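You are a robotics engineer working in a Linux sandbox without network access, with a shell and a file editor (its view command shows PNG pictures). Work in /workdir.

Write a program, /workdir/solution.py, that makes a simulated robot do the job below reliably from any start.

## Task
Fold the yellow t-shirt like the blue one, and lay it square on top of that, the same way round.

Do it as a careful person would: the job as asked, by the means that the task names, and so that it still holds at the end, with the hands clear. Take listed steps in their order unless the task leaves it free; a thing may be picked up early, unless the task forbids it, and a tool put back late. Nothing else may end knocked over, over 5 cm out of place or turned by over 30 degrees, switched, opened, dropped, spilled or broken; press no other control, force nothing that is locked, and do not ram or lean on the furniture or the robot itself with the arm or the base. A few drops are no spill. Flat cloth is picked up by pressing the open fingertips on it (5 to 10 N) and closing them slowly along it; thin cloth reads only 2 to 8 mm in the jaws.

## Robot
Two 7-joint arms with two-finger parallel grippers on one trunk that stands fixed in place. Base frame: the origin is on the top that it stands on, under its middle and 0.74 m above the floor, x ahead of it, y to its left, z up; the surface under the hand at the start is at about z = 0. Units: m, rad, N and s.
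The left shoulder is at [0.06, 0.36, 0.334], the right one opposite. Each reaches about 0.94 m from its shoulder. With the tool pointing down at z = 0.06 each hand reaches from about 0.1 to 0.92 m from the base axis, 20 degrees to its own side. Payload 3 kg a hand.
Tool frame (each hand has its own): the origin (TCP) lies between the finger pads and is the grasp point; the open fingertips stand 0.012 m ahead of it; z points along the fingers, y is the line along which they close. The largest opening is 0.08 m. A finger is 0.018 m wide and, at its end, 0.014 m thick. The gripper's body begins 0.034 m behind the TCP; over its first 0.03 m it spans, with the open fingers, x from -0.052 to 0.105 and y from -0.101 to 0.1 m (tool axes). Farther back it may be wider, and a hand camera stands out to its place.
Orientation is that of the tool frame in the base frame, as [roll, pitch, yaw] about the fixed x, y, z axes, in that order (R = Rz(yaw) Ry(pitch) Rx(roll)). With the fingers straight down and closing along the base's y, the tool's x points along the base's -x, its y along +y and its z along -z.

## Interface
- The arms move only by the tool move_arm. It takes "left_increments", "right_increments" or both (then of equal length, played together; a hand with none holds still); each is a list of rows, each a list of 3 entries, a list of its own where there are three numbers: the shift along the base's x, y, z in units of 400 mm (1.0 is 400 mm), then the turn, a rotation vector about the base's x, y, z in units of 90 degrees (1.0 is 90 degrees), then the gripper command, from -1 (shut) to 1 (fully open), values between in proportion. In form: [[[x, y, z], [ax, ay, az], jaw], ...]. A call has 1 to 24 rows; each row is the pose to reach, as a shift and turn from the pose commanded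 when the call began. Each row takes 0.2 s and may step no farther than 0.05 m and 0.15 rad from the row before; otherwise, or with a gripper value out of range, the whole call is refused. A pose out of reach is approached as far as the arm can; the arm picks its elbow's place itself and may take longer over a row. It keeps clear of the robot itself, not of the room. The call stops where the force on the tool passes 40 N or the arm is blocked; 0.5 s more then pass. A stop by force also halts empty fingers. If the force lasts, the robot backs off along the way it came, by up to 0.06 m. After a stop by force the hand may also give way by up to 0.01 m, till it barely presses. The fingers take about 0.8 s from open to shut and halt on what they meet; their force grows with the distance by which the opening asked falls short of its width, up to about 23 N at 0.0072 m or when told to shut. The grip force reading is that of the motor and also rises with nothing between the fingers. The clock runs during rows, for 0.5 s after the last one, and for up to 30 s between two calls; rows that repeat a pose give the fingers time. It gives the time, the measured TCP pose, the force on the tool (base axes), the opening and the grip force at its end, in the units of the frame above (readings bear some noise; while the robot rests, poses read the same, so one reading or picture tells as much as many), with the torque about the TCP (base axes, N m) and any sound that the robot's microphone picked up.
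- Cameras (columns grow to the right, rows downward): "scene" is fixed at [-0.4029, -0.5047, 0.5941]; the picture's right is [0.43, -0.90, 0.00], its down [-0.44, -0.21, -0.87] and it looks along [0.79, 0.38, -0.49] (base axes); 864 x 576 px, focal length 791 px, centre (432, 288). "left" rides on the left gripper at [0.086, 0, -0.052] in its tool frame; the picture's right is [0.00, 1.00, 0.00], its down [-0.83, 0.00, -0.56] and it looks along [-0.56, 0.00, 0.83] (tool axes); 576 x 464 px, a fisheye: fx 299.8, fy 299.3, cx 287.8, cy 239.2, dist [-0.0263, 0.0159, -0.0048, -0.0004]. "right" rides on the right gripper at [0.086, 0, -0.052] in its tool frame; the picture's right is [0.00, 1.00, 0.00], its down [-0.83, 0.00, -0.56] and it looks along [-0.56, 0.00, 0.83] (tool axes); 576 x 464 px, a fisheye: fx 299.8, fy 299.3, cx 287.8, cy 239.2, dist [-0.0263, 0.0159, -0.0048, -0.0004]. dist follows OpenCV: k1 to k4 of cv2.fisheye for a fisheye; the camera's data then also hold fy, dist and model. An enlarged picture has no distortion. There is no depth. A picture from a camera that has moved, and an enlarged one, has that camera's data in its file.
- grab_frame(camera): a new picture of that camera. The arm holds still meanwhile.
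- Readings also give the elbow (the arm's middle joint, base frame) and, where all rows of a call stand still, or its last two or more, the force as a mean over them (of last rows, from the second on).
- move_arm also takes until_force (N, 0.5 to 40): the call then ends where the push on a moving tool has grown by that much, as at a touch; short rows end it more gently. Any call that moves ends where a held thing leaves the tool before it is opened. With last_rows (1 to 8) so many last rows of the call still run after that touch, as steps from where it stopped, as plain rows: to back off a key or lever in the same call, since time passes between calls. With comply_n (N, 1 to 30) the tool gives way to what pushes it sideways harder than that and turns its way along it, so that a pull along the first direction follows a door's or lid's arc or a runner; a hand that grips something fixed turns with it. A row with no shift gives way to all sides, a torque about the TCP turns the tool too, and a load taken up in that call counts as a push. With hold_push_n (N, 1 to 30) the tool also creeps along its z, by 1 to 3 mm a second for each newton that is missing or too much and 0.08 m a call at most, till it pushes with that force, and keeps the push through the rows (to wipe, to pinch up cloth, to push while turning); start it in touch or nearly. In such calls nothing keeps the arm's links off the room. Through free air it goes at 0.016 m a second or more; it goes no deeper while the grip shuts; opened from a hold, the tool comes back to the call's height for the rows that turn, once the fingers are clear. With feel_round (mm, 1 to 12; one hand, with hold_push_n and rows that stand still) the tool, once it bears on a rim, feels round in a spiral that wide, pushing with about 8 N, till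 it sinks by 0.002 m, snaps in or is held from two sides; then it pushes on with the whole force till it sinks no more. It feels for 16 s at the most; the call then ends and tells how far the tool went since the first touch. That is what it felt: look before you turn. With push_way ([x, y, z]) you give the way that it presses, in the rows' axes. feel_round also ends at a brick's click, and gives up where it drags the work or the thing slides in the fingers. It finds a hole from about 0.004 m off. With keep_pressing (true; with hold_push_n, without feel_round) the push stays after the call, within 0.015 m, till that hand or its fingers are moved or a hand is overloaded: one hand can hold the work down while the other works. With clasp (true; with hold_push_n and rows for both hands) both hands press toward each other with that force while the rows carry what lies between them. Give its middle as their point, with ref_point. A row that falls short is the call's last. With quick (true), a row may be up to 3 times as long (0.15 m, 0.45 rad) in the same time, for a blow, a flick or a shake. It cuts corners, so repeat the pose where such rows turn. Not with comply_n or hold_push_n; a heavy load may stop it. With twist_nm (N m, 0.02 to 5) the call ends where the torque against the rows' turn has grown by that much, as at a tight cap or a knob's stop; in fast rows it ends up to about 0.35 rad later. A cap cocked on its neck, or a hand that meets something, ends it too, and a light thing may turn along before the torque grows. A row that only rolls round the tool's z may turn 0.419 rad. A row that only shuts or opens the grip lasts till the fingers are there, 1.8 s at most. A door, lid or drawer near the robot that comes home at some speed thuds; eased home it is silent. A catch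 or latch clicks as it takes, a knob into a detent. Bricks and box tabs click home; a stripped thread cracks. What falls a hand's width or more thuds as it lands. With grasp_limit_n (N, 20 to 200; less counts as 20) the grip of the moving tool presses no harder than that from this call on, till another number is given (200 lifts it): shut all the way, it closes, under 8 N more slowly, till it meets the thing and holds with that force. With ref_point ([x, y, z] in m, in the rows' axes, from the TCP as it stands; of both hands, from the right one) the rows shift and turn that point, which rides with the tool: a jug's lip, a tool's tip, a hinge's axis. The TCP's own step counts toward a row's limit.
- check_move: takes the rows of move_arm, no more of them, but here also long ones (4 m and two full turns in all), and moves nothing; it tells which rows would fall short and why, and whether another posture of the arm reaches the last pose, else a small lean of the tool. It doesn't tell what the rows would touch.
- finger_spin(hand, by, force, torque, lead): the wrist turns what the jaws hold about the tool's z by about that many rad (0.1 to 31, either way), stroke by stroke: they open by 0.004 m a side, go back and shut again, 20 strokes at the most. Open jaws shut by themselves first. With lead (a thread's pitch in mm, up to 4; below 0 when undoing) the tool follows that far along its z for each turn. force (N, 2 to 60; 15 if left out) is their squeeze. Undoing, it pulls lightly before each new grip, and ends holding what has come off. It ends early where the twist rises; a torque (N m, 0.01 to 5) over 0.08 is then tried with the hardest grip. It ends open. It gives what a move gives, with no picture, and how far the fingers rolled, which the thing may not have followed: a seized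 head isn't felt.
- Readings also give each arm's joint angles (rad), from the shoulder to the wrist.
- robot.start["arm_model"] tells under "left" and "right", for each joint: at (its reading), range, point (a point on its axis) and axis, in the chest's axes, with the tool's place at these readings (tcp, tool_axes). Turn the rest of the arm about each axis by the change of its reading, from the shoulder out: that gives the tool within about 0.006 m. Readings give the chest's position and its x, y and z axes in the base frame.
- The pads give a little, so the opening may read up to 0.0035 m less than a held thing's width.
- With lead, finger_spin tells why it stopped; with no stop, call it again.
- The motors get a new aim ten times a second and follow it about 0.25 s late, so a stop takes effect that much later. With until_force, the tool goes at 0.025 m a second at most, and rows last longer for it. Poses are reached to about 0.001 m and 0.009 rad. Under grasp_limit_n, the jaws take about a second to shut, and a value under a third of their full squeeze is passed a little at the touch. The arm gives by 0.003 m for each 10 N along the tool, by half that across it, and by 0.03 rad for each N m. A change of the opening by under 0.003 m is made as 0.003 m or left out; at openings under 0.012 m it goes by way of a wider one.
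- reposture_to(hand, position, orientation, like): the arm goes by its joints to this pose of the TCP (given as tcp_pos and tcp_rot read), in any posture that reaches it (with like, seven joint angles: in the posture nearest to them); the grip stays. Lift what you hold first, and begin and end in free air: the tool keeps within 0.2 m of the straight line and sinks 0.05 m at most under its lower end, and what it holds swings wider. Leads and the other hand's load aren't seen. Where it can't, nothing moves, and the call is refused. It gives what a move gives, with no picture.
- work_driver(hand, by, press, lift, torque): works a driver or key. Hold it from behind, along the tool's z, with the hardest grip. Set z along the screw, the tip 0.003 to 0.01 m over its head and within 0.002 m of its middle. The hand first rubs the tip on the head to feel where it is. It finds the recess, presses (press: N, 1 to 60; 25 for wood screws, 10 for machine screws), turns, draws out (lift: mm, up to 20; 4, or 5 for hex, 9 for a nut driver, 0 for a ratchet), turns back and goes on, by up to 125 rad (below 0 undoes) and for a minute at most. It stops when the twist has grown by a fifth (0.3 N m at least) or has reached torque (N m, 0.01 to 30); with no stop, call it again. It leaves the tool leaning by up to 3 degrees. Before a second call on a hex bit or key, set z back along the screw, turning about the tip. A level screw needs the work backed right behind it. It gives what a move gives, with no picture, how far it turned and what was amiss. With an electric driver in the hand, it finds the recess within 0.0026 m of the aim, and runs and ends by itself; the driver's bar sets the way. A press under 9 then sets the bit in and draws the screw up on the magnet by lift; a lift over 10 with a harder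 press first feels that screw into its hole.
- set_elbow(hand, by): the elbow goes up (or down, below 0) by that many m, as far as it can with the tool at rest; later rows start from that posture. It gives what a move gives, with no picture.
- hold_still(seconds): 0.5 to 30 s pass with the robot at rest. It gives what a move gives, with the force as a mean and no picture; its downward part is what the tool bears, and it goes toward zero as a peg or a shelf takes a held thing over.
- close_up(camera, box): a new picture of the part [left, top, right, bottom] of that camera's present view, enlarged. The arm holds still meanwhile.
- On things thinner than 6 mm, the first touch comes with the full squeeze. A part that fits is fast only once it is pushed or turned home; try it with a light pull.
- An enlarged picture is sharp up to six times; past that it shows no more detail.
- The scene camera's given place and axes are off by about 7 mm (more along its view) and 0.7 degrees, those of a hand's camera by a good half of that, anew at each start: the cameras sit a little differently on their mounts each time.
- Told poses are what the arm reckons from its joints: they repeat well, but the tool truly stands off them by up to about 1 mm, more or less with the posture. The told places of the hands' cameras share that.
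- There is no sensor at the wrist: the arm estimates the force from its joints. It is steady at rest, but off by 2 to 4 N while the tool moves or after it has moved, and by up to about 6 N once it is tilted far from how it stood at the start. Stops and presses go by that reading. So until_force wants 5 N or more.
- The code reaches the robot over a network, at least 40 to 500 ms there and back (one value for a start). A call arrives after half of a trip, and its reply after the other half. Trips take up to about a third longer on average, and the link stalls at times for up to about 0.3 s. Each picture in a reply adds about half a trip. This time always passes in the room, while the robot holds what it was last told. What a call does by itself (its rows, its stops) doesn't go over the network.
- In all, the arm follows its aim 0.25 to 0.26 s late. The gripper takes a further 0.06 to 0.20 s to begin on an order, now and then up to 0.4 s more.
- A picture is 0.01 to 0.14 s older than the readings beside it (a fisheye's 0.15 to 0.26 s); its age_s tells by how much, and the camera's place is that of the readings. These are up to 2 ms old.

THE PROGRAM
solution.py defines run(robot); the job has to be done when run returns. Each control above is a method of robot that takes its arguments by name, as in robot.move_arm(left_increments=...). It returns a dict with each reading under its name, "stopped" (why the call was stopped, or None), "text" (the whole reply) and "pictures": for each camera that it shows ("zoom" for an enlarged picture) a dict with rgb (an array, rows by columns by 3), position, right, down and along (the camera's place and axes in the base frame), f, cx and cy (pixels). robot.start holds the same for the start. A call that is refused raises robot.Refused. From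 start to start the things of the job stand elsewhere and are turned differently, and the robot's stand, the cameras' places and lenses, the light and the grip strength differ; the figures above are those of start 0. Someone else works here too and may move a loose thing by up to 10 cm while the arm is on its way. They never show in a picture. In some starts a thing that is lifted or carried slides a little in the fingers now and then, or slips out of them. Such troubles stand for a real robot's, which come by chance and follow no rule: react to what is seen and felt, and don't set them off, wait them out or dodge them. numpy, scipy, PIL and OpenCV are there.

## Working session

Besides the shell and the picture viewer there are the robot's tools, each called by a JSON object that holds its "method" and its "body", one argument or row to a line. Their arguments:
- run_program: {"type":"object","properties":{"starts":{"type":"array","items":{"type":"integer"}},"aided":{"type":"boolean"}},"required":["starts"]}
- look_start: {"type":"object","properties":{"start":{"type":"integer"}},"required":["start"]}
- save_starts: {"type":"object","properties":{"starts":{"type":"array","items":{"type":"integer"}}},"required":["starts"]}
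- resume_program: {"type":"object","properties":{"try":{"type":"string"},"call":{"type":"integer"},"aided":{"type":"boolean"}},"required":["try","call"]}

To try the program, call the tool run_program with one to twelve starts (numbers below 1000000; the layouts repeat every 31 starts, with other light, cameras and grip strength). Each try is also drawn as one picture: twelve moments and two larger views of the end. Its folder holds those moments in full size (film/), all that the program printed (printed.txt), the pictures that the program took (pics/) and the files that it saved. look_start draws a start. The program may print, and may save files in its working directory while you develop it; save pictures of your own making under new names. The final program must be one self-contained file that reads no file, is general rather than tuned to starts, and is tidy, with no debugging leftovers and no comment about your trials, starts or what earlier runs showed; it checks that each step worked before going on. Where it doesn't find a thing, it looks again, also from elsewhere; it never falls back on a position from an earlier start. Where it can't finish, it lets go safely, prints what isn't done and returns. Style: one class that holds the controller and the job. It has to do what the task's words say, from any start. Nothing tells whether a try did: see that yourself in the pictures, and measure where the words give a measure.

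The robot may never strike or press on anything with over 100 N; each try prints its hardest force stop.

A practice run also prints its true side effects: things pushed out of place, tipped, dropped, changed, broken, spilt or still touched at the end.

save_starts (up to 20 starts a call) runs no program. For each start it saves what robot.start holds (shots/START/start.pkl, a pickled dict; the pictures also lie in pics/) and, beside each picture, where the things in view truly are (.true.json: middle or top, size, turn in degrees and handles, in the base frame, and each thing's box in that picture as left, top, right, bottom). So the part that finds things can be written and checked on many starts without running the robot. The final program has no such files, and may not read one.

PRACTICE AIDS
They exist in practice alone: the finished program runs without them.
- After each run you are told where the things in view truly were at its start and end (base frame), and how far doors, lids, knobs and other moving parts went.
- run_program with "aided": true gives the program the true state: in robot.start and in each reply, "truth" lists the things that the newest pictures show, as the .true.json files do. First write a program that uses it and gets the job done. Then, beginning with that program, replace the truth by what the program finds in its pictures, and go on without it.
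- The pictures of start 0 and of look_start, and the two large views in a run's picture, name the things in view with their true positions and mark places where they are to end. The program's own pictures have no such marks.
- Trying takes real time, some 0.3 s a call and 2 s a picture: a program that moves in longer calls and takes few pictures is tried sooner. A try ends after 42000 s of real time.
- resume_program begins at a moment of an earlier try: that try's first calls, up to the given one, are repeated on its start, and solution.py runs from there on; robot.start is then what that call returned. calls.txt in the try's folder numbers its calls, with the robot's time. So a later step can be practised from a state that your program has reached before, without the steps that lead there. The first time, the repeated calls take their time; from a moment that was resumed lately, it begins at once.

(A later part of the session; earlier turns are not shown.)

```bash
cd /workdir; ls; ls src dev tmp | head -100; wc -l src/*; cat dev/build.sh; cat dev/e12.py; cat dev/devbase.py
```

```text
__pycache__
dev
pics
runs
shots
solution.py
src
start0
surv
tmp
dev:
base.py
build.sh
carry.py
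crop.py
devbase.py
dry.py
dryall.py
dryall.sh
dryearly.py
e1.py
e10.py
e11.py
e12.py
e13.py
e14.py
e15.py
e2.py
e3.py
e4.py
e5.py
e6.py
e7.py
e8.py
e9.py
fits.py
held.py
kin.py
lg.sh
lies.py
m.py
mock.py
pileerr.py
presses.py
slant.py
stage.py
synth.py
synth2.py
vis.py
z.py

src:
00_head.py
10_arm.py
20_sight.py
25_shirt.py
30_cloth.py
40_job.py

tmp:
a.png
a.txt
b.png
b.txt
bg
c.png
c1.py
c2.py
core.py
d1.txt
d2.txt
dry1.txt
dry_start0
dry_start1
dry_start10
dry_start11
dry_start12
dry_start13
dry_start14
dry_start15
dry_start16
dry_start17
dry_start18
dry_start19
dry_start2
dry_start20
dry_start21
dry_start22
dry_start23
dry_start24
dry_start25
dry_start26
dry_start27
dry_start28
dry_start29
dry_start3
dry_start30
dry_start4
dry_start5
dry_start6
dry_start7
dry_start8
dry_start9
e.py
e24.py
e24b.py
e30.py
e31.py
e32.py
ed1.py
  125 src/00_head.py
  203 src/10_arm.py
  110 src/20_sight.py
  131 src/25_shirt.py
  248 src/30_cloth.py
  469 src/40_job.py
 1286 total
#!/bin/sh
# build.sh [experiment.py]: core for offline tests, and solution.py
cd /workdir; cat src/[0-9]*.py > tmp/core.py
[ -n "$1" ] && cat tmp/core.py dev/devbase.py "$1" > solution.py && python -m py_compile solution.py
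true


class Enough(Exception):
    pass


class Timed(Dev):
    def shake_out(self):
        if self.state['time'] > 230:
            raise Enough
        super().shake_out()


def run(robot):
    x = Timed(robot)
    try:
        x.work(3)
    except Enough:
        x.trace('enough')
    x.park()
    for h in HANDS:
        x.photo(h)


import os, time, pickle


class Dev(ShirtFolder):
    def __init__(self, robot):
        self.t0 = time.time()
        self.S = int(os.getcwd().split('start')[-1].split('_')[0]) if 'start' in os.getcwd() else 0
        self.tee = None
        self.nshot = 0
        super().__init__(robot)
        for h in HANDS:
            if robot.start[h + '_width'] < 0.02:
                self.opening[h] = 0.0
        self.read(robot.start)

    def trace(self, *words, **things):
        np.set_printoptions(precision=3, suppress=True, linewidth=250)
        s = self.state
        view, pts, lines = things.pop('view', None), things.pop('points', ()), things.pop('lines', ())
        if view is not None:
            self.view = view
        if 'image' in things:
            self.nshot += 1
            cv2.imwrite(f'v{self.nshot:02d}_side.png', things.pop('image')[..., ::-1])
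        if words[0] == 'look':
            self.photo(things.pop('hand'))
            return
        if words[0] == 'film':
            for c in HANDS + ('scene',):
                self.photo(c)
            words = ('state', 'film')
        if words[0] == 'view':
            self.shot_y = self.shirt_at[1]
            return
        if words[0] in ('tip', 'hem'):
            self.shot_y = pts[0][1]
        if words[0] in ('stages', 'folding'):
            self.late = True
        if words[0] in ('spot', 'pile', 'floor', 'fits') and not getattr(self, 'verbose', False):
            return
        if view is not None or len(pts) or len(lines):
            self.shot(words[0], self.view, pts, lines)
        if words and words[0] in ('pinched', 'state', 'hanging'):
            words += tuple(f"{h[0]}:{self.pose[h][:6]} F{s[h+'_ft_force']} w={s[h+'_width']} q={np.round(s[h+'_joint angles'],1).tolist()}" for h in HANDS)
        with open('log.txt', 'a') as f:
            print(f"{s['time']:6.1f} {time.time()-self.t0:5.0f}", *words, *(f"{k}={np.round(v,3) if isinstance(v,(float,np.floating,np.ndarray)) else v}" for k, v in things.items()), file=f)

    def photo(self, hand):
        r = self.robot.grab_frame(camera=hand)
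        self.state = dict(self.state, time=r.get('time', self.state['time']))
        for t in r.get('truth', []):
            if 'yellow' in t['name']:
                self.tee = t
                if t.get('own_corners') == getattr(self, 'last_corners', None):
                    continue
                self.last_corners = t.get('own_corners')
                c = np.array(t['own_corners']); a, b = c[1] - c[0], np.array(t['neck']) - c[0]
                self.trace(f'<{hand}>', 'cross', round(a[0] * b[1] - a[1] * b[0], 3), t.get('own_corners'), 'neck', t.get('neck'), 'open', t.get('lies_open'), 'top', t['top_z'], 'rect', np.array(t['corners'])[:, :2].tolist() if t['top_z'] > 0.06 and 'corners' in t else '', {k: v for k, v in t.items() if k not in ('name', 'centre', 'corners', 'top_z', 'own_corners', 'lies_open', 'neck', 'box')} or '')
            elif 'folded' in t['name'] and getattr(self, 'late', False):
                self.trace('   ', t['name'], t['centre'], {k: v for k, v in t.items() if 'deg' in k or 'turn' in k or 'yaw' in k})
        return r['pictures'][hand]

    def send(self, rows, **options):
        r = super().send(rows, **options)
        if r['stopped']:
            self.trace('STOP', r['stopped'][:140])
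        return r

    def ease(self, route, stiffness, rounds, scatter=False):
        r = super().ease(route, stiffness, rounds, scatter)
        self.eases = getattr(self, 'eases', 0) + (rounds > 3)
        if r[2] > 0.008 and rounds > 3 and not scatter:
            ch = {h: np.vstack([self.pose[h], p]) for h, p in r[0].items()}
            n = len(next(iter(ch.values()))) - 1
            f = self.faults({h: self.spread(c, np.full(n, 8))[None] for h, c in ch.items()})[0].reshape(n, 8, -1).max(1)
            names = [h[0] + '.' + k for h in HANDS if h in ch for k in 'joint lag wrist wall mast foot table self'.split()] + ['arms']
            self.trace('  faults', [(int(i), names[j], round(float(f[i, j]), 3)) for i, j in zip(*np.nonzero(f > 0.006))], {h: np.round(p[[0, -1], :6], 2).tolist() for h, p in r[0].items()})
        return r

    def shot(self, tag, view, pts=(), lines=()):
        im = np.ascontiguousarray(view[::-1, ::-1])
        px = lambda p: (int(round((MAP[0, -1, 1] - p[1]) / CELL)), int(round((MAP[-1, 0, 0] - p[0]) / CELL)))
        for x in np.arange(0.1, 0.71, 0.1):
            for y in np.arange(-0.9, 0.91, 0.1):
                cv2.circle(im, px((x, y)), 1 if abs(y) > .01 else 2, (255, 255, 255), -1)
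        for i, p in enumerate(pts):
            cv2.circle(im, px(p), 3, [(255, 0, 0), (0, 255, 0), (0, 0, 255), (255, 0, 255), (0, 255, 255)][i % 5], -1)
        for l in lines:
            cv2.polylines(im, [np.array([px(p) for p in l])], True, (0, 255, 255), 1)
        c = px((0, getattr(self, 'shot_y', -0.35)))[0]
        self.nshot += 1
        cv2.imwrite(f'v{self.nshot:02d}_{tag}.png', im[40:-10, max(c - 210, 0):c + 210, ::-1])
```

```bash
cd /workdir; cp -r src tmp/src_031; cat src/00_head.py src/10_arm.py
```

```text
"""Shake out a crumpled t-shirt, fold it like the blue one and lay it on that pile."""
from collections import namedtuple
from itertools import product

import cv2
import numpy as np
from scipy import ndimage
from scipy.optimize import least_squares
from scipy.spatial.transform import Rotation

HANDS = ("left", "right")
SIDE = {"left": 1.0, "right": -1.0}
OTHER = {"left": "right", "right": "left"}

# The right arm with all joints at zero, from its shoulder; the left one is its mirror image.
SHOULDER = np.array([0.06, -0.36, 0.334])
JOINT_POINTS = np.array([[0, 0, 0], [0, 0, 0], [0, 0, 0.316], [0.0825, 0, 0.316], [0, 0, 0.7], [0, 0, 0.7],
                         [-0.088, 0, 0.907]])
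JOINT_LOW = np.array([-2.7, -1.6, -2.0, 0.75, -2.7, -0.4, -3.5])
JOINT_HIGH = np.array([2.7, 1.6, 2.0, 2.93, 2.7, 3.0, 1.95])
# Balls that cover an arm: the joint that carries each, its offset from that joint's point, its radius.
BALLS = np.array([
    [0, 0, 0, -0.27, 0.09], [0, 0, 0, -0.13, 0.065], [0, 0, 0.065, 0, 0.065], [0, 0, -0.065, 0, 0.065],
    [1, 0, 0, 0.11, 0.075], [1, 0, 0, 0.21, 0.062], [2, 0.0825, 0.06, 0, 0.062], [2, 0.0825, -0.06, 0, 0.062],
    [3, -0.0825, 0, 0.09, 0.062], [4, 0, 0, -0.2, 0.068], [4, 0, 0, -0.1, 0.085], [4, 0, 0.075, -0.01, 0.052],
    [4, 0, -0.075, -0.01, 0.052], [5, 0, 0, 0, 0.055], [5, -0.088, 0, -0.015, 0.055], [6, 0, 0, -0.135, 0.06],
    [6, 0, 0.068, -0.067, 0.04], [6, 0, -0.068, -0.067, 0.04], [6, -0.012, 0, -0.06, 0.042],
    [6, 0.086, 0, -0.056, 0.033], [6, 0, 0, -0.012, 0.024]])
TRUNK_BALLS, WRIST_BALLS, HAND_BALLS = slice(0, 5), slice(11, None), slice(16, 20)
MAST = np.array([-0.04, 0.0])
TIP = 0.012
FINGERS_DOWN = np.diag([-1.0, 1.0, -1.0])

# How dearly a hand's yaw, tilt and roll may depart from those asked.
LOOSE, HOLDING, PINCHING, AIMING = (0.1, 0.4, 0.4), (1.5, 1.0, 1.0), (2.0, 2.6, 60.0), (2.0, 10.0, 10.0)

# The grid of all top views, and the heights of the floor and of the pile's top.
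CELL = 0.002
MAP = np.stack(np.meshgrid(np.arange(0.0, 0.72, CELL), np.arange(-1.0, 1.0, CELL), indexing="ij"), 2)
FLOOR, PILE_TOP = -0.74, 0.04

# The flat shirt, as depth below the collar's tips and distance from the middle line.
LENGTH = 0.425
COLLAR = np.array([[0.014, 0.06], [0.0, 0.051], [0.012, 0.0], [0.0, -0.051], [0.014, -0.06]])
SHOULDER_SEAM, ARMPIT = np.array([0.043, 0.135]), np.array([0.183, 0.15])
SLEEVE_EDGES = np.array([[0.015, 0.042], [0.072, 0.1]])
SHOULDER_GRIP, SLEEVE_GRIP = np.array([0.05, 0.101]), np.array([0.088, 0.178])
NECKLINE = ((0.062, 0.045), (0.079, 0.059))

# The folded shirt's width between the creases at its collar end and at its hem.
WIDTHS = (0.182, 0.174)
# The way over which a folded shirt that is drawn by a corner swings in behind it, but for a third.
TRAILER = 0.17

# A folded shirt, with the heading of its collar end; a flat one, with the axes of its depth and side as rows of frame.
Box = namedtuple("Box", "middle heading length width")
Lie = namedtuple("Lie", "collar frame shape corners error")
# Where cloth is laid: the middle of the hands that lay it, the heading in which it trails, and how awkward that is.
Spot = namedtuple("Spot", "middle heading cost")
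# A pinch: where, the line along which the jaws close, their gap, the height under the cloth, whether the finger at
# the back of that line keeps its place, the roll that sets the other finger lower, and the least that it must catch.
Grip = namedtuple("Grip", "place out gap level anchored roll least", defaults=(0.0, True, 0.0, 0.0008))


def unit(v):
    v = np.asarray(v, float)
    return v / (np.linalg.norm(v) + 1e-12)


def heading(v):
    return float(np.arctan2(v[1], v[0]))


def along(angle):
    return np.array([np.cos(angle), np.sin(angle)])


def left_of(v):
    return v[..., ::-1] * [-1, 1]


def axes_of(angle):
    """The matrix that turns level vectors by that angle."""
    return np.column_stack([along(angle), along(angle + np.pi / 2)])


def wrap(angle):
    return (angle + np.pi) % (2 * np.pi) - np.pi


def tool_axes(angles):
    """The tool's axes for yaw, tilt (about the closing line) and roll; all zero is fingers down, camera behind."""
    angles = np.asarray(angles, float)
    turns = Rotation.from_euler("ZYX", angles.reshape(-1, 3)).as_matrix()
    return (turns @ FINGERS_DOWN).reshape(angles.shape + (3,))


class Trouble(Exception):
    """A step did not go as meant; it is tried again from a fresh look."""


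class Mess(Trouble):
    """The shirt is not in the shape that a step needs; it has to be shaken out anew."""


class NoWay(Trouble):
    """A planned move is not safe, and nothing has moved."""


class ShirtFolder:
    """The controller of both arms and the job. A pose is x, y, z, yaw, tilt, roll and the jaws' opening."""

    def __init__(self, robot):
        self.robot = robot
        self.state = robot.start
        self.pose = {}
        self.opening = {h: 0.08 for h in HANDS}
        self.walls = np.array([-0.21, 0.62, -0.56, 0.56])
        self.room = np.ones(MAP.shape[:2])
        self.table = self.pile = self.shirt_at = self.collar = None
        self.chance = np.random.default_rng(0)
        self.read(robot.start)

    def trace(self, *words, **things):
        pass

    # ------------------------------------------------------------------ moving

    def read(self, reply):
        """Take over a reply's readings, with each yaw counted as the wrist has wound it."""
        self.state = reply
        for h in HANDS:
            place, joints = np.array(reply[h + "_tcp_pos"], float), reply[h + "_joint angles"]
            axes = Rotation.from_euler("xyz", reply[h + "_tcp_rot"]).as_matrix()
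            angles = Rotation.from_matrix(axes @ FINGERS_DOWN).as_euler("ZYX")
            wound = heading(place[:2] - self.shoulder(h)) + SIDE[h] * joints[6]
            angles[0] = wound + wrap(angles[0] - wound)
            self.pose[h] = np.r_[place, angles, self.opening[h]]
        return reply

    @staticmethod
    def shoulder(hand):
        return SHOULDER[:2] * [1, -SIDE[hand]]

    def send(self, rows, **options):
        """One call of move_arm through the poses rows[hand]."""
        for h, poses in rows.items():
            shifts = (poses[:, :3] - self.pose[h][:3]) / 0.4
            turns = Rotation.from_matrix(tool_axes(poses[:, 3:6]) @ tool_axes(self.pose[h][3:6]).T).as_rotvec()
            jaws = np.clip(poses[:, 6] / 0.04 - 1, -1, 1)
            options[h + "_increments"] = [[s.tolist(), (t / (np.pi / 2)).tolist(), float(j)]
                                          for s, t, j in zip(shifts, turns, jaws)]
            self.opening[h] = float(poses[-1, 6])
        return self.read(self.robot.move_arm(**options))

    def follow(self, route, step=0.045):
        """Move through the poses route[hand], both hands in step; step is the way per row, for each leg."""
        chains = {h: np.vstack([self.pose[h], poses]) for h, poses in route.items()}
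        legs = np.abs(np.diff(np.stack(list(chains.values())), axis=1))
        counts = np.maximum(np.linalg.norm(legs[..., :3], axis=2) / step, legs[..., 3:6].sum(2) / 0.14).max(0)
        rows = {h: self.spread(chain, np.ceil(counts + 1e-6).astype(int)) for h, chain in chains.items()}
        total = len(next(iter(rows.values())))
        for part in np.array_split(np.arange(total), -(-total // 24)):
            reply = self.send({h: poses[part] for h, poses in rows.items()})
            if reply["stopped"]:
                raise Trouble(reply["stopped"])
            if any(np.linalg.norm(self.pose[h][:3] - rows[h][part[-1], :3]) > 0.02 for h in rows):
                self.trace("short", [line for line in reply["text"].splitlines() if "reach" in line])
                raise Trouble("a hand fell short of its way")

    @staticmethod
    def spread(chain, counts):
        """The poses along a chain (second last axis) with counts[i] steps on leg i."""
        legs = np.repeat(np.arange(len(counts)), counts)
        share = np.concatenate([np.arange(1, n + 1) / n for n in counts])[:, None]
        return chain[..., legs, :] * (1 - share) + chain[..., legs + 1, :] * share

    # ---------------------------------------------------------------- planning

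    @staticmethod
    def links(joints):
        """Each joint's point and axes for a batch of right-arm postures; the last point is the TCP."""
        x, y, z = (np.tile(axis, (len(joints), 1)) for axis in np.eye(3))
        point, points, frames = np.tile(SHOULDER, (len(joints), 1)), [], []
        for i, (dx, _, dz) in enumerate(np.diff(JOINT_POINTS, axis=0, prepend=0)):
            point = point + dx * x + dz * z
            c, s = np.cos(joints[:, i:i + 1]), np.sin(joints[:, i:i + 1])
            if i % 2:
                x, z = c * x - s * z, s * x + c * z
            else:
                x, y = c * x + s * y, c * y - s * x
            points.append(point)
            frames.append(np.stack([x, y, z], 2))
        return np.stack(points, 1), np.stack(frames, 1)

    def foresee(self, hand, poses):
        """The joints, the balls and the tool's lag as the arm follows each of a batch of ways by least motion."""
        flip = -SIDE[hand]
        places, axes = poses[..., :3] * [1, flip, 1], tool_axes(poses[..., 3:6] * [flip, 1, flip])
        joints = np.tile(self.state[hand + "_joint angles"], (len(poses), 1))
        points, frames = self.links(joints)
        carrier, way = BALLS[:, 0].astype(int), []
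        for i in range(poses.shape[1]):
            hinges = frames[:, np.arange(7), :, [2, 1, 2, 1, 2, 1, 2]].swapaxes(0, 1)
            slope = np.concatenate([np.cross(hinges, points[:, 6:] - points), hinges], 2)
            turn = axes[:, i] @ frames[:, 6].swapaxes(1, 2)
            twist = (turn - turn.swapaxes(1, 2))[:, [2, 0, 1], [1, 2, 0]] / 2
            miss = np.concatenate([places[:, i] - points[:, 6], twist], 1)[..., None]
            joints = joints + (slope @ np.linalg.solve(slope.swapaxes(1, 2) @ slope + 2e-4 * np.eye(6), miss))[..., 0]
            points, frames = self.links(joints)
            balls = points[:, carrier] + (frames[:, carrier] * BALLS[:, None, 1:4]).sum(3)
            way.append((joints, balls * [1, flip, 1], np.linalg.norm(places[:, i] - points[:, 6], axis=1)))
        return [np.stack(part, 1) for part in zip(*way)]

    def faults(self, ways):
        """How far, in metres, each step of a batch of ways comes within the margins of each kind of danger."""
        def gaps(a, b, radii_a, radii_b):
            squares = (a * a).sum(3)[..., None] + (b * b).sum(3)[..., None, :] - 2 * a @ b.swapaxes(2, 3)
            return (np.sqrt(np.abs(squares)) - radii_b).min(3) - radii_a

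        radii, found, bodies = BALLS[:, 4], [], []
        for h in HANDS:
            if h not in ways:
                bodies.append(self.foresee(h, self.pose[h][None, None])[1])
                continue
            joints, balls, lag = self.foresee(h, ways[h])
            x, y, z = np.moveaxis(balls, 3, 0)
            ground = np.maximum(0, PILE_TOP - self.room_at(balls[..., :2]))
            ground += 0.025 * (self.room_at(ways[h][..., None, :2]) == 0)
            room = np.minimum.reduce([x - self.walls[0], self.walls[1] - x, y - self.walls[2], self.walls[3] - y])
            found += [0.15 * np.maximum(JOINT_LOW - joints, joints - JOINT_HIGH), lag[..., None] - 0.006,
                      2 * (radii + 0.006 - room)[..., 4:], radii + 0.055 - np.hypot(x - MAST[0], y - MAST[1]),
                      radii + 0.075 - np.linalg.norm(balls - [0, 0, 0.06], axis=3),
                      np.maximum(radii + 0.008 - z, radii + ground - z)[..., HAND_BALLS],
                      0.025 - gaps(balls[:, :, WRIST_BALLS], balls[:, :, TRUNK_BALLS], radii[WRIST_BALLS],
                                   radii[TRUNK_BALLS])]
            bodies.append(balls)
        found.append(1.5 * (0.025 - gaps(*bodies, radii, radii)))
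        return np.stack([np.linalg.norm(np.maximum(f, 0), axis=2) for f in found], 2)

    def leanings(self, route, weights):
        """First guesses at the hands' turns: none, wrists drawn back into easy reach, and wrists leaning apart too."""
        guesses = np.zeros((3,) + weights.shape)
        for i, (h, poses) in enumerate(route.items()):
            arm = poses[:, :2] - self.shoulder(h)
            radius = np.linalg.norm(arm, axis=1, keepdims=True)
            span = np.hypot(radius - 0.088, poses[:, 2:3] - 0.127)
            gap = poses[:, :2] - route.get(OTHER[h], poses)[:, :2]
            reaching = arm / radius * (np.clip(span, 0.27, 0.68) - span) / 0.2
            parting = 2 * gap * (np.linalg.norm(gap, axis=1, keepdims=True) < 0.22)
            for guess, lean in zip(guesses[1:], (reaching, reaching + parting)):
                ahead = along(poses[:, 3]).T
                guess[i, :, 1] = 1.2 * (lean * ahead).sum(1)
                guess[i, :, 2] = -(lean * left_of(ahead)).sum(1) * (weights[i, :, 2] < 20)
        return guesses

    def ease(self, route, stiffness, rounds, scatter=False):
        """Turn the hands of a route as little as keeps the arms clear; gives route, cost and worst fault."""
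        hands = list(route)
        chains = np.stack([np.vstack([self.pose[h], route[h]]) for h in hands])
        legs = np.abs(np.diff(chains, axis=1))
        lengths = np.linalg.norm(legs[..., :3], axis=2)
        counts = np.ceil(np.maximum(lengths / 0.05, legs[..., 3:6].sum(2) / 0.25).max(0) + 1e-6).astype(int)
        weights = np.array([stiffness[h] for h in hands], float)
        steady = 0.08 / (lengths[:, 1:, None] + 0.02)
        present = self.faults({h: self.pose[h][None, None] for h in hands})

        def errors(turns):
            tried = np.repeat(chains[None], len(turns), 0)
            tried[:, :, 1:, 3:6] += turns
            faults = self.faults({h: self.spread(tried[:, i], counts) for i, h in enumerate(hands)})
            faults = np.maximum(faults - present * 0.7 ** np.arange(faults.shape[1])[:, None], 0)
            parts = (turns * weights, np.diff(turns, axis=2) * steady, 80 * faults)
            return np.concatenate([p.reshape(len(turns), -1) for p in parts], 1), faults.max((1, 2)), tried

        def best_of(options):
            found = errors(options)
            best = np.argmin((found[0] ** 2).sum(1))
            return options[best], *(part[best] for part in found)

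        def random_turns(count):
            knots = self.chance.normal(0, 0.35, (count, len(hands), 4, 3)) * self.chance.random((count, len(hands), 1, 1))
            return ndimage.zoom(knots, (1, 1, weights.shape[1] / 4, 1), order=1) * (weights < 20)

        guesses = self.leanings(route, weights)
        turns, error, worst, tried = best_of(np.repeat(guesses, 30, 0) + 1.5 * random_turns(90) if scatter else guesses)
        nudges = 0.02 * np.eye(turns.size).reshape((-1,) + turns.shape)
        stuck = False
        for _ in range(rounds):
            if worst < 0.001 and not turns.any() or stuck and worst < 0.008:
                break
            if stuck:
                moves = random_turns(120)
            else:
                slope = (errors(turns + nudges)[0] - error) / 0.02
                moves = np.array([np.linalg.solve(slope @ slope.T + damping * np.eye(turns.size), -slope @ error)
                                  for damping in (0.01, 0.3, 2, 10, 60, 400)])
            before = error @ error
            moves = np.clip(moves, -0.5, 0.5).reshape((-1,) + turns.shape)
            turns, error, worst, tried = best_of(np.concatenate([turns[None], turns + moves]))
            stuck = error @ error > 0.98 * before or error @ error > 0.9 * before and worst > 0.02 and not stuck
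        return {h: tried[i, 1:] for i, h in enumerate(hands)}, error @ error + 0.004 * counts.sum() + (worst / 0.006) ** 2, worst

    def plan(self, route, stiffness, detour, patience):
        """The cost and the best form of a route; with a detour to its start, the hands may be turned by half turns."""
        route = {h: np.array(poses, float) for h, poses in route.items()}
        choices = []
        for h, poses in route.items():
            arm = np.arctan2(*(poses[:, :2] - self.shoulder(h)).T[::-1])
            middle = np.mean(arm - poses[:, 3]) - 0.78 * SIDE[h]
            choices.append(sorted(np.pi * np.arange(-6, 7), key=lambda turn: abs(turn - middle))[:2] if detour else [0.0])
        variants = [{h: poses * [1, 1, 1, 1, np.cos(turn), np.cos(turn), 1] + turn * np.eye(7)[3]
                     for (h, poses), turn in zip(route.items(), choice)} for choice in product(*choices)]
        if detour:
            variants = [{h: np.vstack([self.between(h, self.pose[h], poses[0]), poses]) for h, poses in variant.items()}
                        for variant in variants]
        if len(variants) > 2:
            variants.sort(key=lambda variant: self.ease(variant, stiffness, 3)[1])
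        eased, totals = [], np.zeros(len(variants))
        for attempt in range(patience * len(variants)):
            i = attempt if attempt < len(variants) else self.chance.choice(np.argsort(totals)[:2 + attempt % 3])
            eased.append(self.ease(variants[i], stiffness, 18, scatter=attempt >= len(variants)))
            totals[i] = min(totals[i] or np.inf, eased[-1][1])
            best, cost, worst = min(eased, key=lambda found: found[1])
            if attempt >= detour and worst < 0.009 and (patience == 1 or cost < 9 + 0.3 * attempt):
                break
        self.trace("plan", cost=cost, worst=worst)
        return (cost if worst < 0.02 else np.inf), best
```

```bash
cd /workdir; cat src/20_sight.py src/25_shirt.py
```

```text
    # ------------------------------------------------------------------ seeing

    def photo(self, hand):
        return self.robot.grab_frame(camera=hand)["pictures"][hand]

    @staticmethod
    def sample(picture, points):
        """The picture's colours at a sheet of points in the base frame; black where it does not show them."""
        x, y, z = ((points - picture["position"]) @ np.array(picture[axis]) for axis in ("right", "down", "along"))
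        radius = np.hypot(x, y) + 1e-9
        angle = np.minimum(np.arctan2(radius, z), 1.5)
        if picture.get("model") == "fisheye":
            bent = angle * np.polyval(np.r_[picture["dist"][::-1], 1], angle ** 2) + 9 * (angle > 1.0)
        else:
            bent = np.tan(angle)
        u = picture["cx"] - 0.5 + picture["f"] * bent * x / radius
        v = picture["cy"] - 0.5 + picture.get("fy", picture["f"]) * bent * y / radius
        return cv2.remap(picture["rgb"], u.astype(np.float32), v.astype(np.float32), cv2.INTER_LINEAR)

    def top_view(self, picture, height):
        """The picture as a map of the level plane at that height."""
        return self.sample(picture, np.dstack([MAP, np.full(MAP.shape[:2], height)]))

    @staticmethod
    def tints(image):
        """Redness, yellowness and brightness, as logarithms so that shade does not change the first two."""
        red, green, blue = np.moveaxis(np.log(cv2.GaussianBlur(image.astype(np.float32), (0, 0), 0.7) + 4), 2, 0)
        return red - green, green - blue, green

    @staticmethod
    def largest(mask):
        """The largest patch of a mask, without its holes."""
        labels, count = ndimage.label(ndimage.binary_opening(mask, iterations=1))
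        if not count:
            return labels > 0
        return ndimage.binary_fill_holes(labels == 1 + np.argmax(np.bincount(labels.ravel())[1:]))

    def yellow(self, image):
        redness, yellowness, _ = self.tints(image)
        core = self.largest((yellowness > 0.72) & (redness < 0.5))
        if core.sum() < 100:
            return core & False
        return self.largest((yellowness > np.median(yellowness[core]) - 0.33) & (redness < 0.55)
                            & ndimage.binary_dilation(core, iterations=10))

    def blue(self, image):
        redness, yellowness, _ = self.tints(image)
        return (redness < -0.15) & (yellowness < -0.02) & (redness + yellowness < -0.35)

    def map_table(self, pictures):
        """Find the table's edges, the walls beyond them and the room left between the things on it."""
        view = np.where(MAP[..., 1:] > 0, *(self.top_view(pictures[h], 0.0) for h in HANDS))
        redness, _, brightness = self.tints(view)
        x, y = MAP[:, 0, 0], MAP[0, :, 1]
        shirt = ndimage.binary_dilation(self.yellow(view), iterations=5)
        for h in HANDS:
            half = SIDE[h] * y > 0
            redness[:, half] -= np.median(redness[np.ix_((x > 0.15) & (x < 0.45), half & (np.abs(y) < 0.45))])
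        wood = (np.abs(ndimage.uniform_filter(redness, 5)) < 0.085) & (brightness > 2.5)
        top = wood | shirt | ndimage.binary_dilation(self.largest(self.blue(view)), iterations=12)

        def edge(places, share, start):
            beyond = places[(places > start) & (share < 0.4)]
            return beyond.min() if beyond.size else places.max()

        far = edge(x, top[:, np.abs(y) < 0.45].mean(1), 0.3)
        across = top[(x > 0.15) & (x < far - 0.02)].mean(0)
        left, right = edge(y, across, 0.4), -edge(-y, across, 0.4)
        self.table = np.array([far, right, left])
        front = 1.0 if self.floor_shows(pictures, far) else far
        self.walls = np.array([min(far - 0.725, -0.2), front, right - 0.02, left + 0.02])
        inside = (x < far - 0.01)[:, None] & (y > right + 0.01) & (y < left - 0.01)
        things = ndimage.binary_opening(inside & ~wood & ~shirt, iterations=4)
        self.room = ndimage.distance_transform_edt(~things & (self.beyond(self.pile, MAP) > 0)) * CELL

    def room_at(self, points):
        """How far points on the table are from the nearest thing."""
        cells = np.moveaxis((np.atleast_2d(points) - MAP[0, 0]) / CELL, -1, 0)
        return ndimage.map_coordinates(self.room, cells, order=0, mode="nearest")

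    def floor_shows(self, pictures, far):
        """Whether both cameras see the same floor beyond the table's far edge, so that no wall stands there."""
        eye = np.mean([pictures[h]["position"] for h in HANDS], 0)
        start = eye[0] + (far + 0.015 - eye[0]) * (eye[2] - FLOOR) / eye[2]
        floor = np.stack(np.meshgrid(start + np.arange(0, 0.26, 0.004), np.arange(-0.6, 0.6, 0.004), FLOOR,
                                     indexing="ij"), 3)[:, :, 0]
        grains = []
        for h in HANDS:
            brightness = self.tints(self.sample(pictures[h], floor))[2]
            grains.append(np.clip(brightness - cv2.GaussianBlur(brightness, (0, 0), 4), -0.05, 0.05))
        match = cv2.matchTemplate(grains[0], grains[1][8:-8, 8:-8], cv2.TM_CCOEFF_NORMED).max()
        self.trace("floor", match=match)
        return match > 0.22

    def find_pile(self, picture):
        """The blue shirt, whose collar end is the one with seams; None unless all of it shows."""
        view = self.top_view(picture, PILE_TOP)
        mask = ndimage.binary_opening(self.largest(self.blue(view)), iterations=5)
        if mask.sum() * CELL ** 2 < 0.028:
            return None
        _, sides, angle = cv2.minAreaRect(MAP[mask].astype(np.float32))
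        box = self.fit_box(mask, np.radians(angle + 90 * (sides[1] > sides[0])))
        brightness = self.tints(view)[2]
        lines = np.maximum(cv2.GaussianBlur(brightness, (0, 0), 3) - cv2.GaussianBlur(brightness, (0, 0), 1), 0)
        ahead, aside = np.moveaxis((MAP - box.middle) @ axes_of(box.heading), 2, 0)
        ends = [np.mean(lines[(np.abs(way * ahead - box.length / 2 + 0.05) < 0.025) & (np.abs(aside) < 0.045)] ** 2)
                for way in (1, -1)]
        self.trace("pile", ends=np.sqrt(ends))
        return box._replace(heading=wrap(box.heading + np.pi * (ends[1] > ends[0])))

    # ----------------------------------------------------------- reading shapes

    @staticmethod
    def outline(mask):
        """The points round a patch, in order and about 4 mm apart."""
        contour = max(cv2.findContours(mask.astype(np.uint8), cv2.RETR_EXTERNAL, cv2.CHAIN_APPROX_NONE)[0], key=len)
        return MAP[contour[::2, 0, 1], contour[::2, 0, 0]]

    @staticmethod
    def tip_of(mask, way):
        """The point of a patch that lies farthest along a way, and the way in which the patch points there."""
        points = MAP[mask]
        tip = points[np.argmax(points @ way)]
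        return tip, unit(tip - points[np.linalg.norm(points - tip, axis=1) < 0.05].mean(0))

    @staticmethod
    def end_of(points, way):
        """Where two lines just inside a patch's sides, the left one first, leave its end that lies along a way."""
        axes = axes_of(heading(way))
        depth, side = (points @ axes).T
        lines = np.percentile(side[np.abs(depth - np.percentile(depth, 99.5) + 0.055) < 0.015], [99, 1]) + [-0.017, 0.017]
        return np.array([axes @ [depth[np.abs(side - line) < 0.006].max(), line] for line in lines])

    @staticmethod
    def distances(points, corners):
        """From each point to the nearest side of a polygon."""
        sides = np.roll(corners, -1, 0) - corners
        offsets = points[:, None] - corners
        share = np.clip((offsets * sides).sum(2) / ((sides * sides).sum(1) + 1e-12), 0, 1)
        return np.linalg.norm(offsets - share[..., None] * sides, axis=2).min(1)

    @staticmethod
    def far_sleeve(far_pit, swing, sleeve):
        """The outline, as depth and side, from the far armpit round the sleeve and along the collar."""
        shoulder, armpit = SHOULDER_SEAM + [0, far_pit - ARMPIT[1]], np.array([ARMPIT[0], far_pit])
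        cuff = [root + sleeve * axes_of(swing) @ edge for root, edge in zip((armpit, shoulder), SLEEVE_EDGES)]
        return [armpit, *cuff, shoulder, *COLLAR]

    def fit_outline(self, mask, outline, guesses, leeway):
        """The outline(*shape), lying across in front of the robot with its neck either way, that best matches a patch.

        Each guess is a usual shape and how far it lies turned."""
        rim, leeway = self.outline(mask)[::2], np.array(leeway)
        outside = ndimage.distance_transform_edt(~mask) * CELL
        model = outline(*guesses[0][0])
        counts = np.ceil(np.linalg.norm(np.roll(model, -1, 0) - model, axis=1) / 0.03).astype(int)

        def frame(angle, side):
            return axes_of(angle).T * [[1], [side]]

        def placed(values, side):
            corners = values[:2] + outline(*values[3:]) @ frame(values[2], side)
            return corners, self.spread(np.vstack([corners, corners[:1]]), counts)

        def misses(values, side, usual):
            corners, marks = placed(values, side)
            back = ndimage.map_coordinates(outside, ((marks - MAP[0, 0]) / CELL).T, order=1, mode="nearest")
            strain = (values[3:] - usual) / leeway
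            return np.r_[self.distances(rim, corners), back, 0.005 * strain * (1 + strain ** 2)]

        fits = []
        for (usual, slant), side, turn, shift in product(guesses, (1, -1), (-0.25, 0.0, 0.25), (0.0, 0.02)):
            start = np.r_[0, 0, turn - side * (np.pi / 2 + slant), usual]
            start[:2] = rim.mean(0) - placed(start, side)[1].mean(0) + [shift, 0]
            fits.append((least_squares(misses, start, args=(side, usual), loss="soft_l1", f_scale=0.003, max_nfev=15,
                                       x_scale=np.r_[0.02, 0.02, 0.1, leeway]), side))
        fit, side = min(fits, key=lambda f: f[0].cost)
        self.trace("fits", costs=np.array([1e3 * min(f.cost for f, s in fits if s == k) for k in (1, -1)]))
        return Lie(fit.x[:2], frame(fit.x[2], side), fit.x[3:], placed(fit.x, side)[0],
                   np.sqrt(np.sum(fit.fun ** 2) / len(rim)))

    def fit_slanting(self, mask):
        """The shirt lying doubled along the line from its far hem corner to its near cuff or shoulder."""
        def outline(hem_depth, hem_side, end_depth, end_side, swing, sleeve, flap_turn, flap):
            hem, end = np.array([hem_depth, hem_side]), np.array([end_depth, end_side])
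            other_hem = hem + flap * along(2 * heading(end - hem) + np.pi / 2 + flap_turn)
            return np.array([hem, *self.far_sleeve(ARMPIT[1], swing, sleeve),
                             (0.036, max(0.75 * end_side, -SHOULDER_SEAM[1])), end, hem, other_hem, end])

        guesses = [((LENGTH - 0.02, ARMPIT[1] + 0.01, *end, 0.0, 1.06, 0.0, 0.28), slant)
                   for end, slant in (((0.1, -0.23), 0.87), ((0.03, -0.14), 0.65))]
        return self.fit_outline(mask, outline, guesses, (0.035, 0.03, 0.03, 0.035, 0.2, 0.12, 0.15, 0.02))

    def fit_flat(self, mask):
        """The shirt lying flat with its near side folded in."""
        def outline(near_top, near_hem, far_pit, far_hem, near_length, far_length, swing, sleeve):
            shoulder = np.interp(near_top, (COLLAR[0, 1], SHOULDER_SEAM[1]), (COLLAR[0, 0], SHOULDER_SEAM[0]))
            return np.array([(near_length, -near_hem), (far_length, far_hem), *self.far_sleeve(far_pit, swing, sleeve),
                             (shoulder, -near_top)])

        return self.fit_outline(mask, outline, [((0.095, 0.095, ARMPIT[1], ARMPIT[1], LENGTH, LENGTH, 0.0, 0.9), 0.0)],
                                (0.03, 0.05, 0.015, 0.045, 0.03, 0.03, 0.25, 0.5))

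    def neckline(self, picture, collar, frame, height, arc=(-1.25, 1.25)):
        """How clearly the deep front neckline shows at a collar whose depth and side run along frame's rows."""
        grid = np.stack(np.meshgrid(np.arange(-0.03, 0.13, 0.001), np.arange(-0.1, 0.1, 0.001), indexing="ij"), 2)
        image = self.sample(picture, np.dstack([collar + grid @ frame, np.full(grid.shape[:2], height)]))
        brightness = np.log(image.astype(np.float32).mean(2) + 4)
        dd, dn, nn = (ndimage.gaussian_filter(brightness, 2.0, order) for order in ((2, 0), (1, 1), (0, 2)))
        shifts = np.stack(np.meshgrid(np.arange(-20, 21), np.arange(-20, 21)), 2).reshape(-1, 1, 2)
        angles = np.linspace(*arc, 40)
        scores = []
        for deep, wide in NECKLINE:
            line = np.column_stack([0.012 + (deep - 0.012) * np.cos(angles), wide * np.sin(angles)])
            d, n = (normal := np.array([wide * np.cos(angles), (deep - 0.012) * np.sin(angles)])) / np.hypot(*normal)
            cells = tuple(np.moveaxis(np.round((line - grid[0, 0]) / 0.001).astype(int) + shifts, 2, 0))
            scores.append(np.clip(d * d * dd[cells] + 2 * d * n * dn[cells] + n * n * nn[cells], -0.004, 0.004).mean(1))
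        score = np.mean(scores, 0) / 0.004
        return score.max(), shifts[np.argmax(score), 0] * 0.001

    def fit_box(self, mask, collar):
        """The rectangle that best matches a folded shirt whose collar end has about that heading."""
        rim = self.outline(mask)
        angle = np.radians(cv2.minAreaRect(rim.astype(np.float32))[2])
        angle = collar + (angle - collar + np.pi / 4) % (np.pi / 2) - np.pi / 4
        spans = np.ptp(np.percentile(MAP[mask] @ axes_of(angle), [2, 98], axis=0), axis=0)
        fit = least_squares(lambda v: self.beyond(Box(v[:2], *v[2:]), rim), np.r_[MAP[mask].mean(0), angle, spans],
                            loss="soft_l1", f_scale=0.003, x_scale=[1, 1, 10, 1, 1])
        return Box(fit.x[:2], *fit.x[2:])

    @staticmethod
    def beyond(box, points):
        """How far points lie outside a rectangle; below zero inside."""
        return (np.abs((points - box.middle) @ axes_of(box.heading)) - [box.length / 2, box.width / 2]).max(-1)

    @staticmethod
    def rim_of(box):
        """The corners and the sides' middles of a rectangle, in order."""
        shares = np.array([[1, 1], [0, 1], [-1, 1], [-1, 0], [-1, -1], [0, -1], [1, -1], [1, 0]]) / 2
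        return box.middle + shares * [box.length, box.width] @ axes_of(box.heading).T
```

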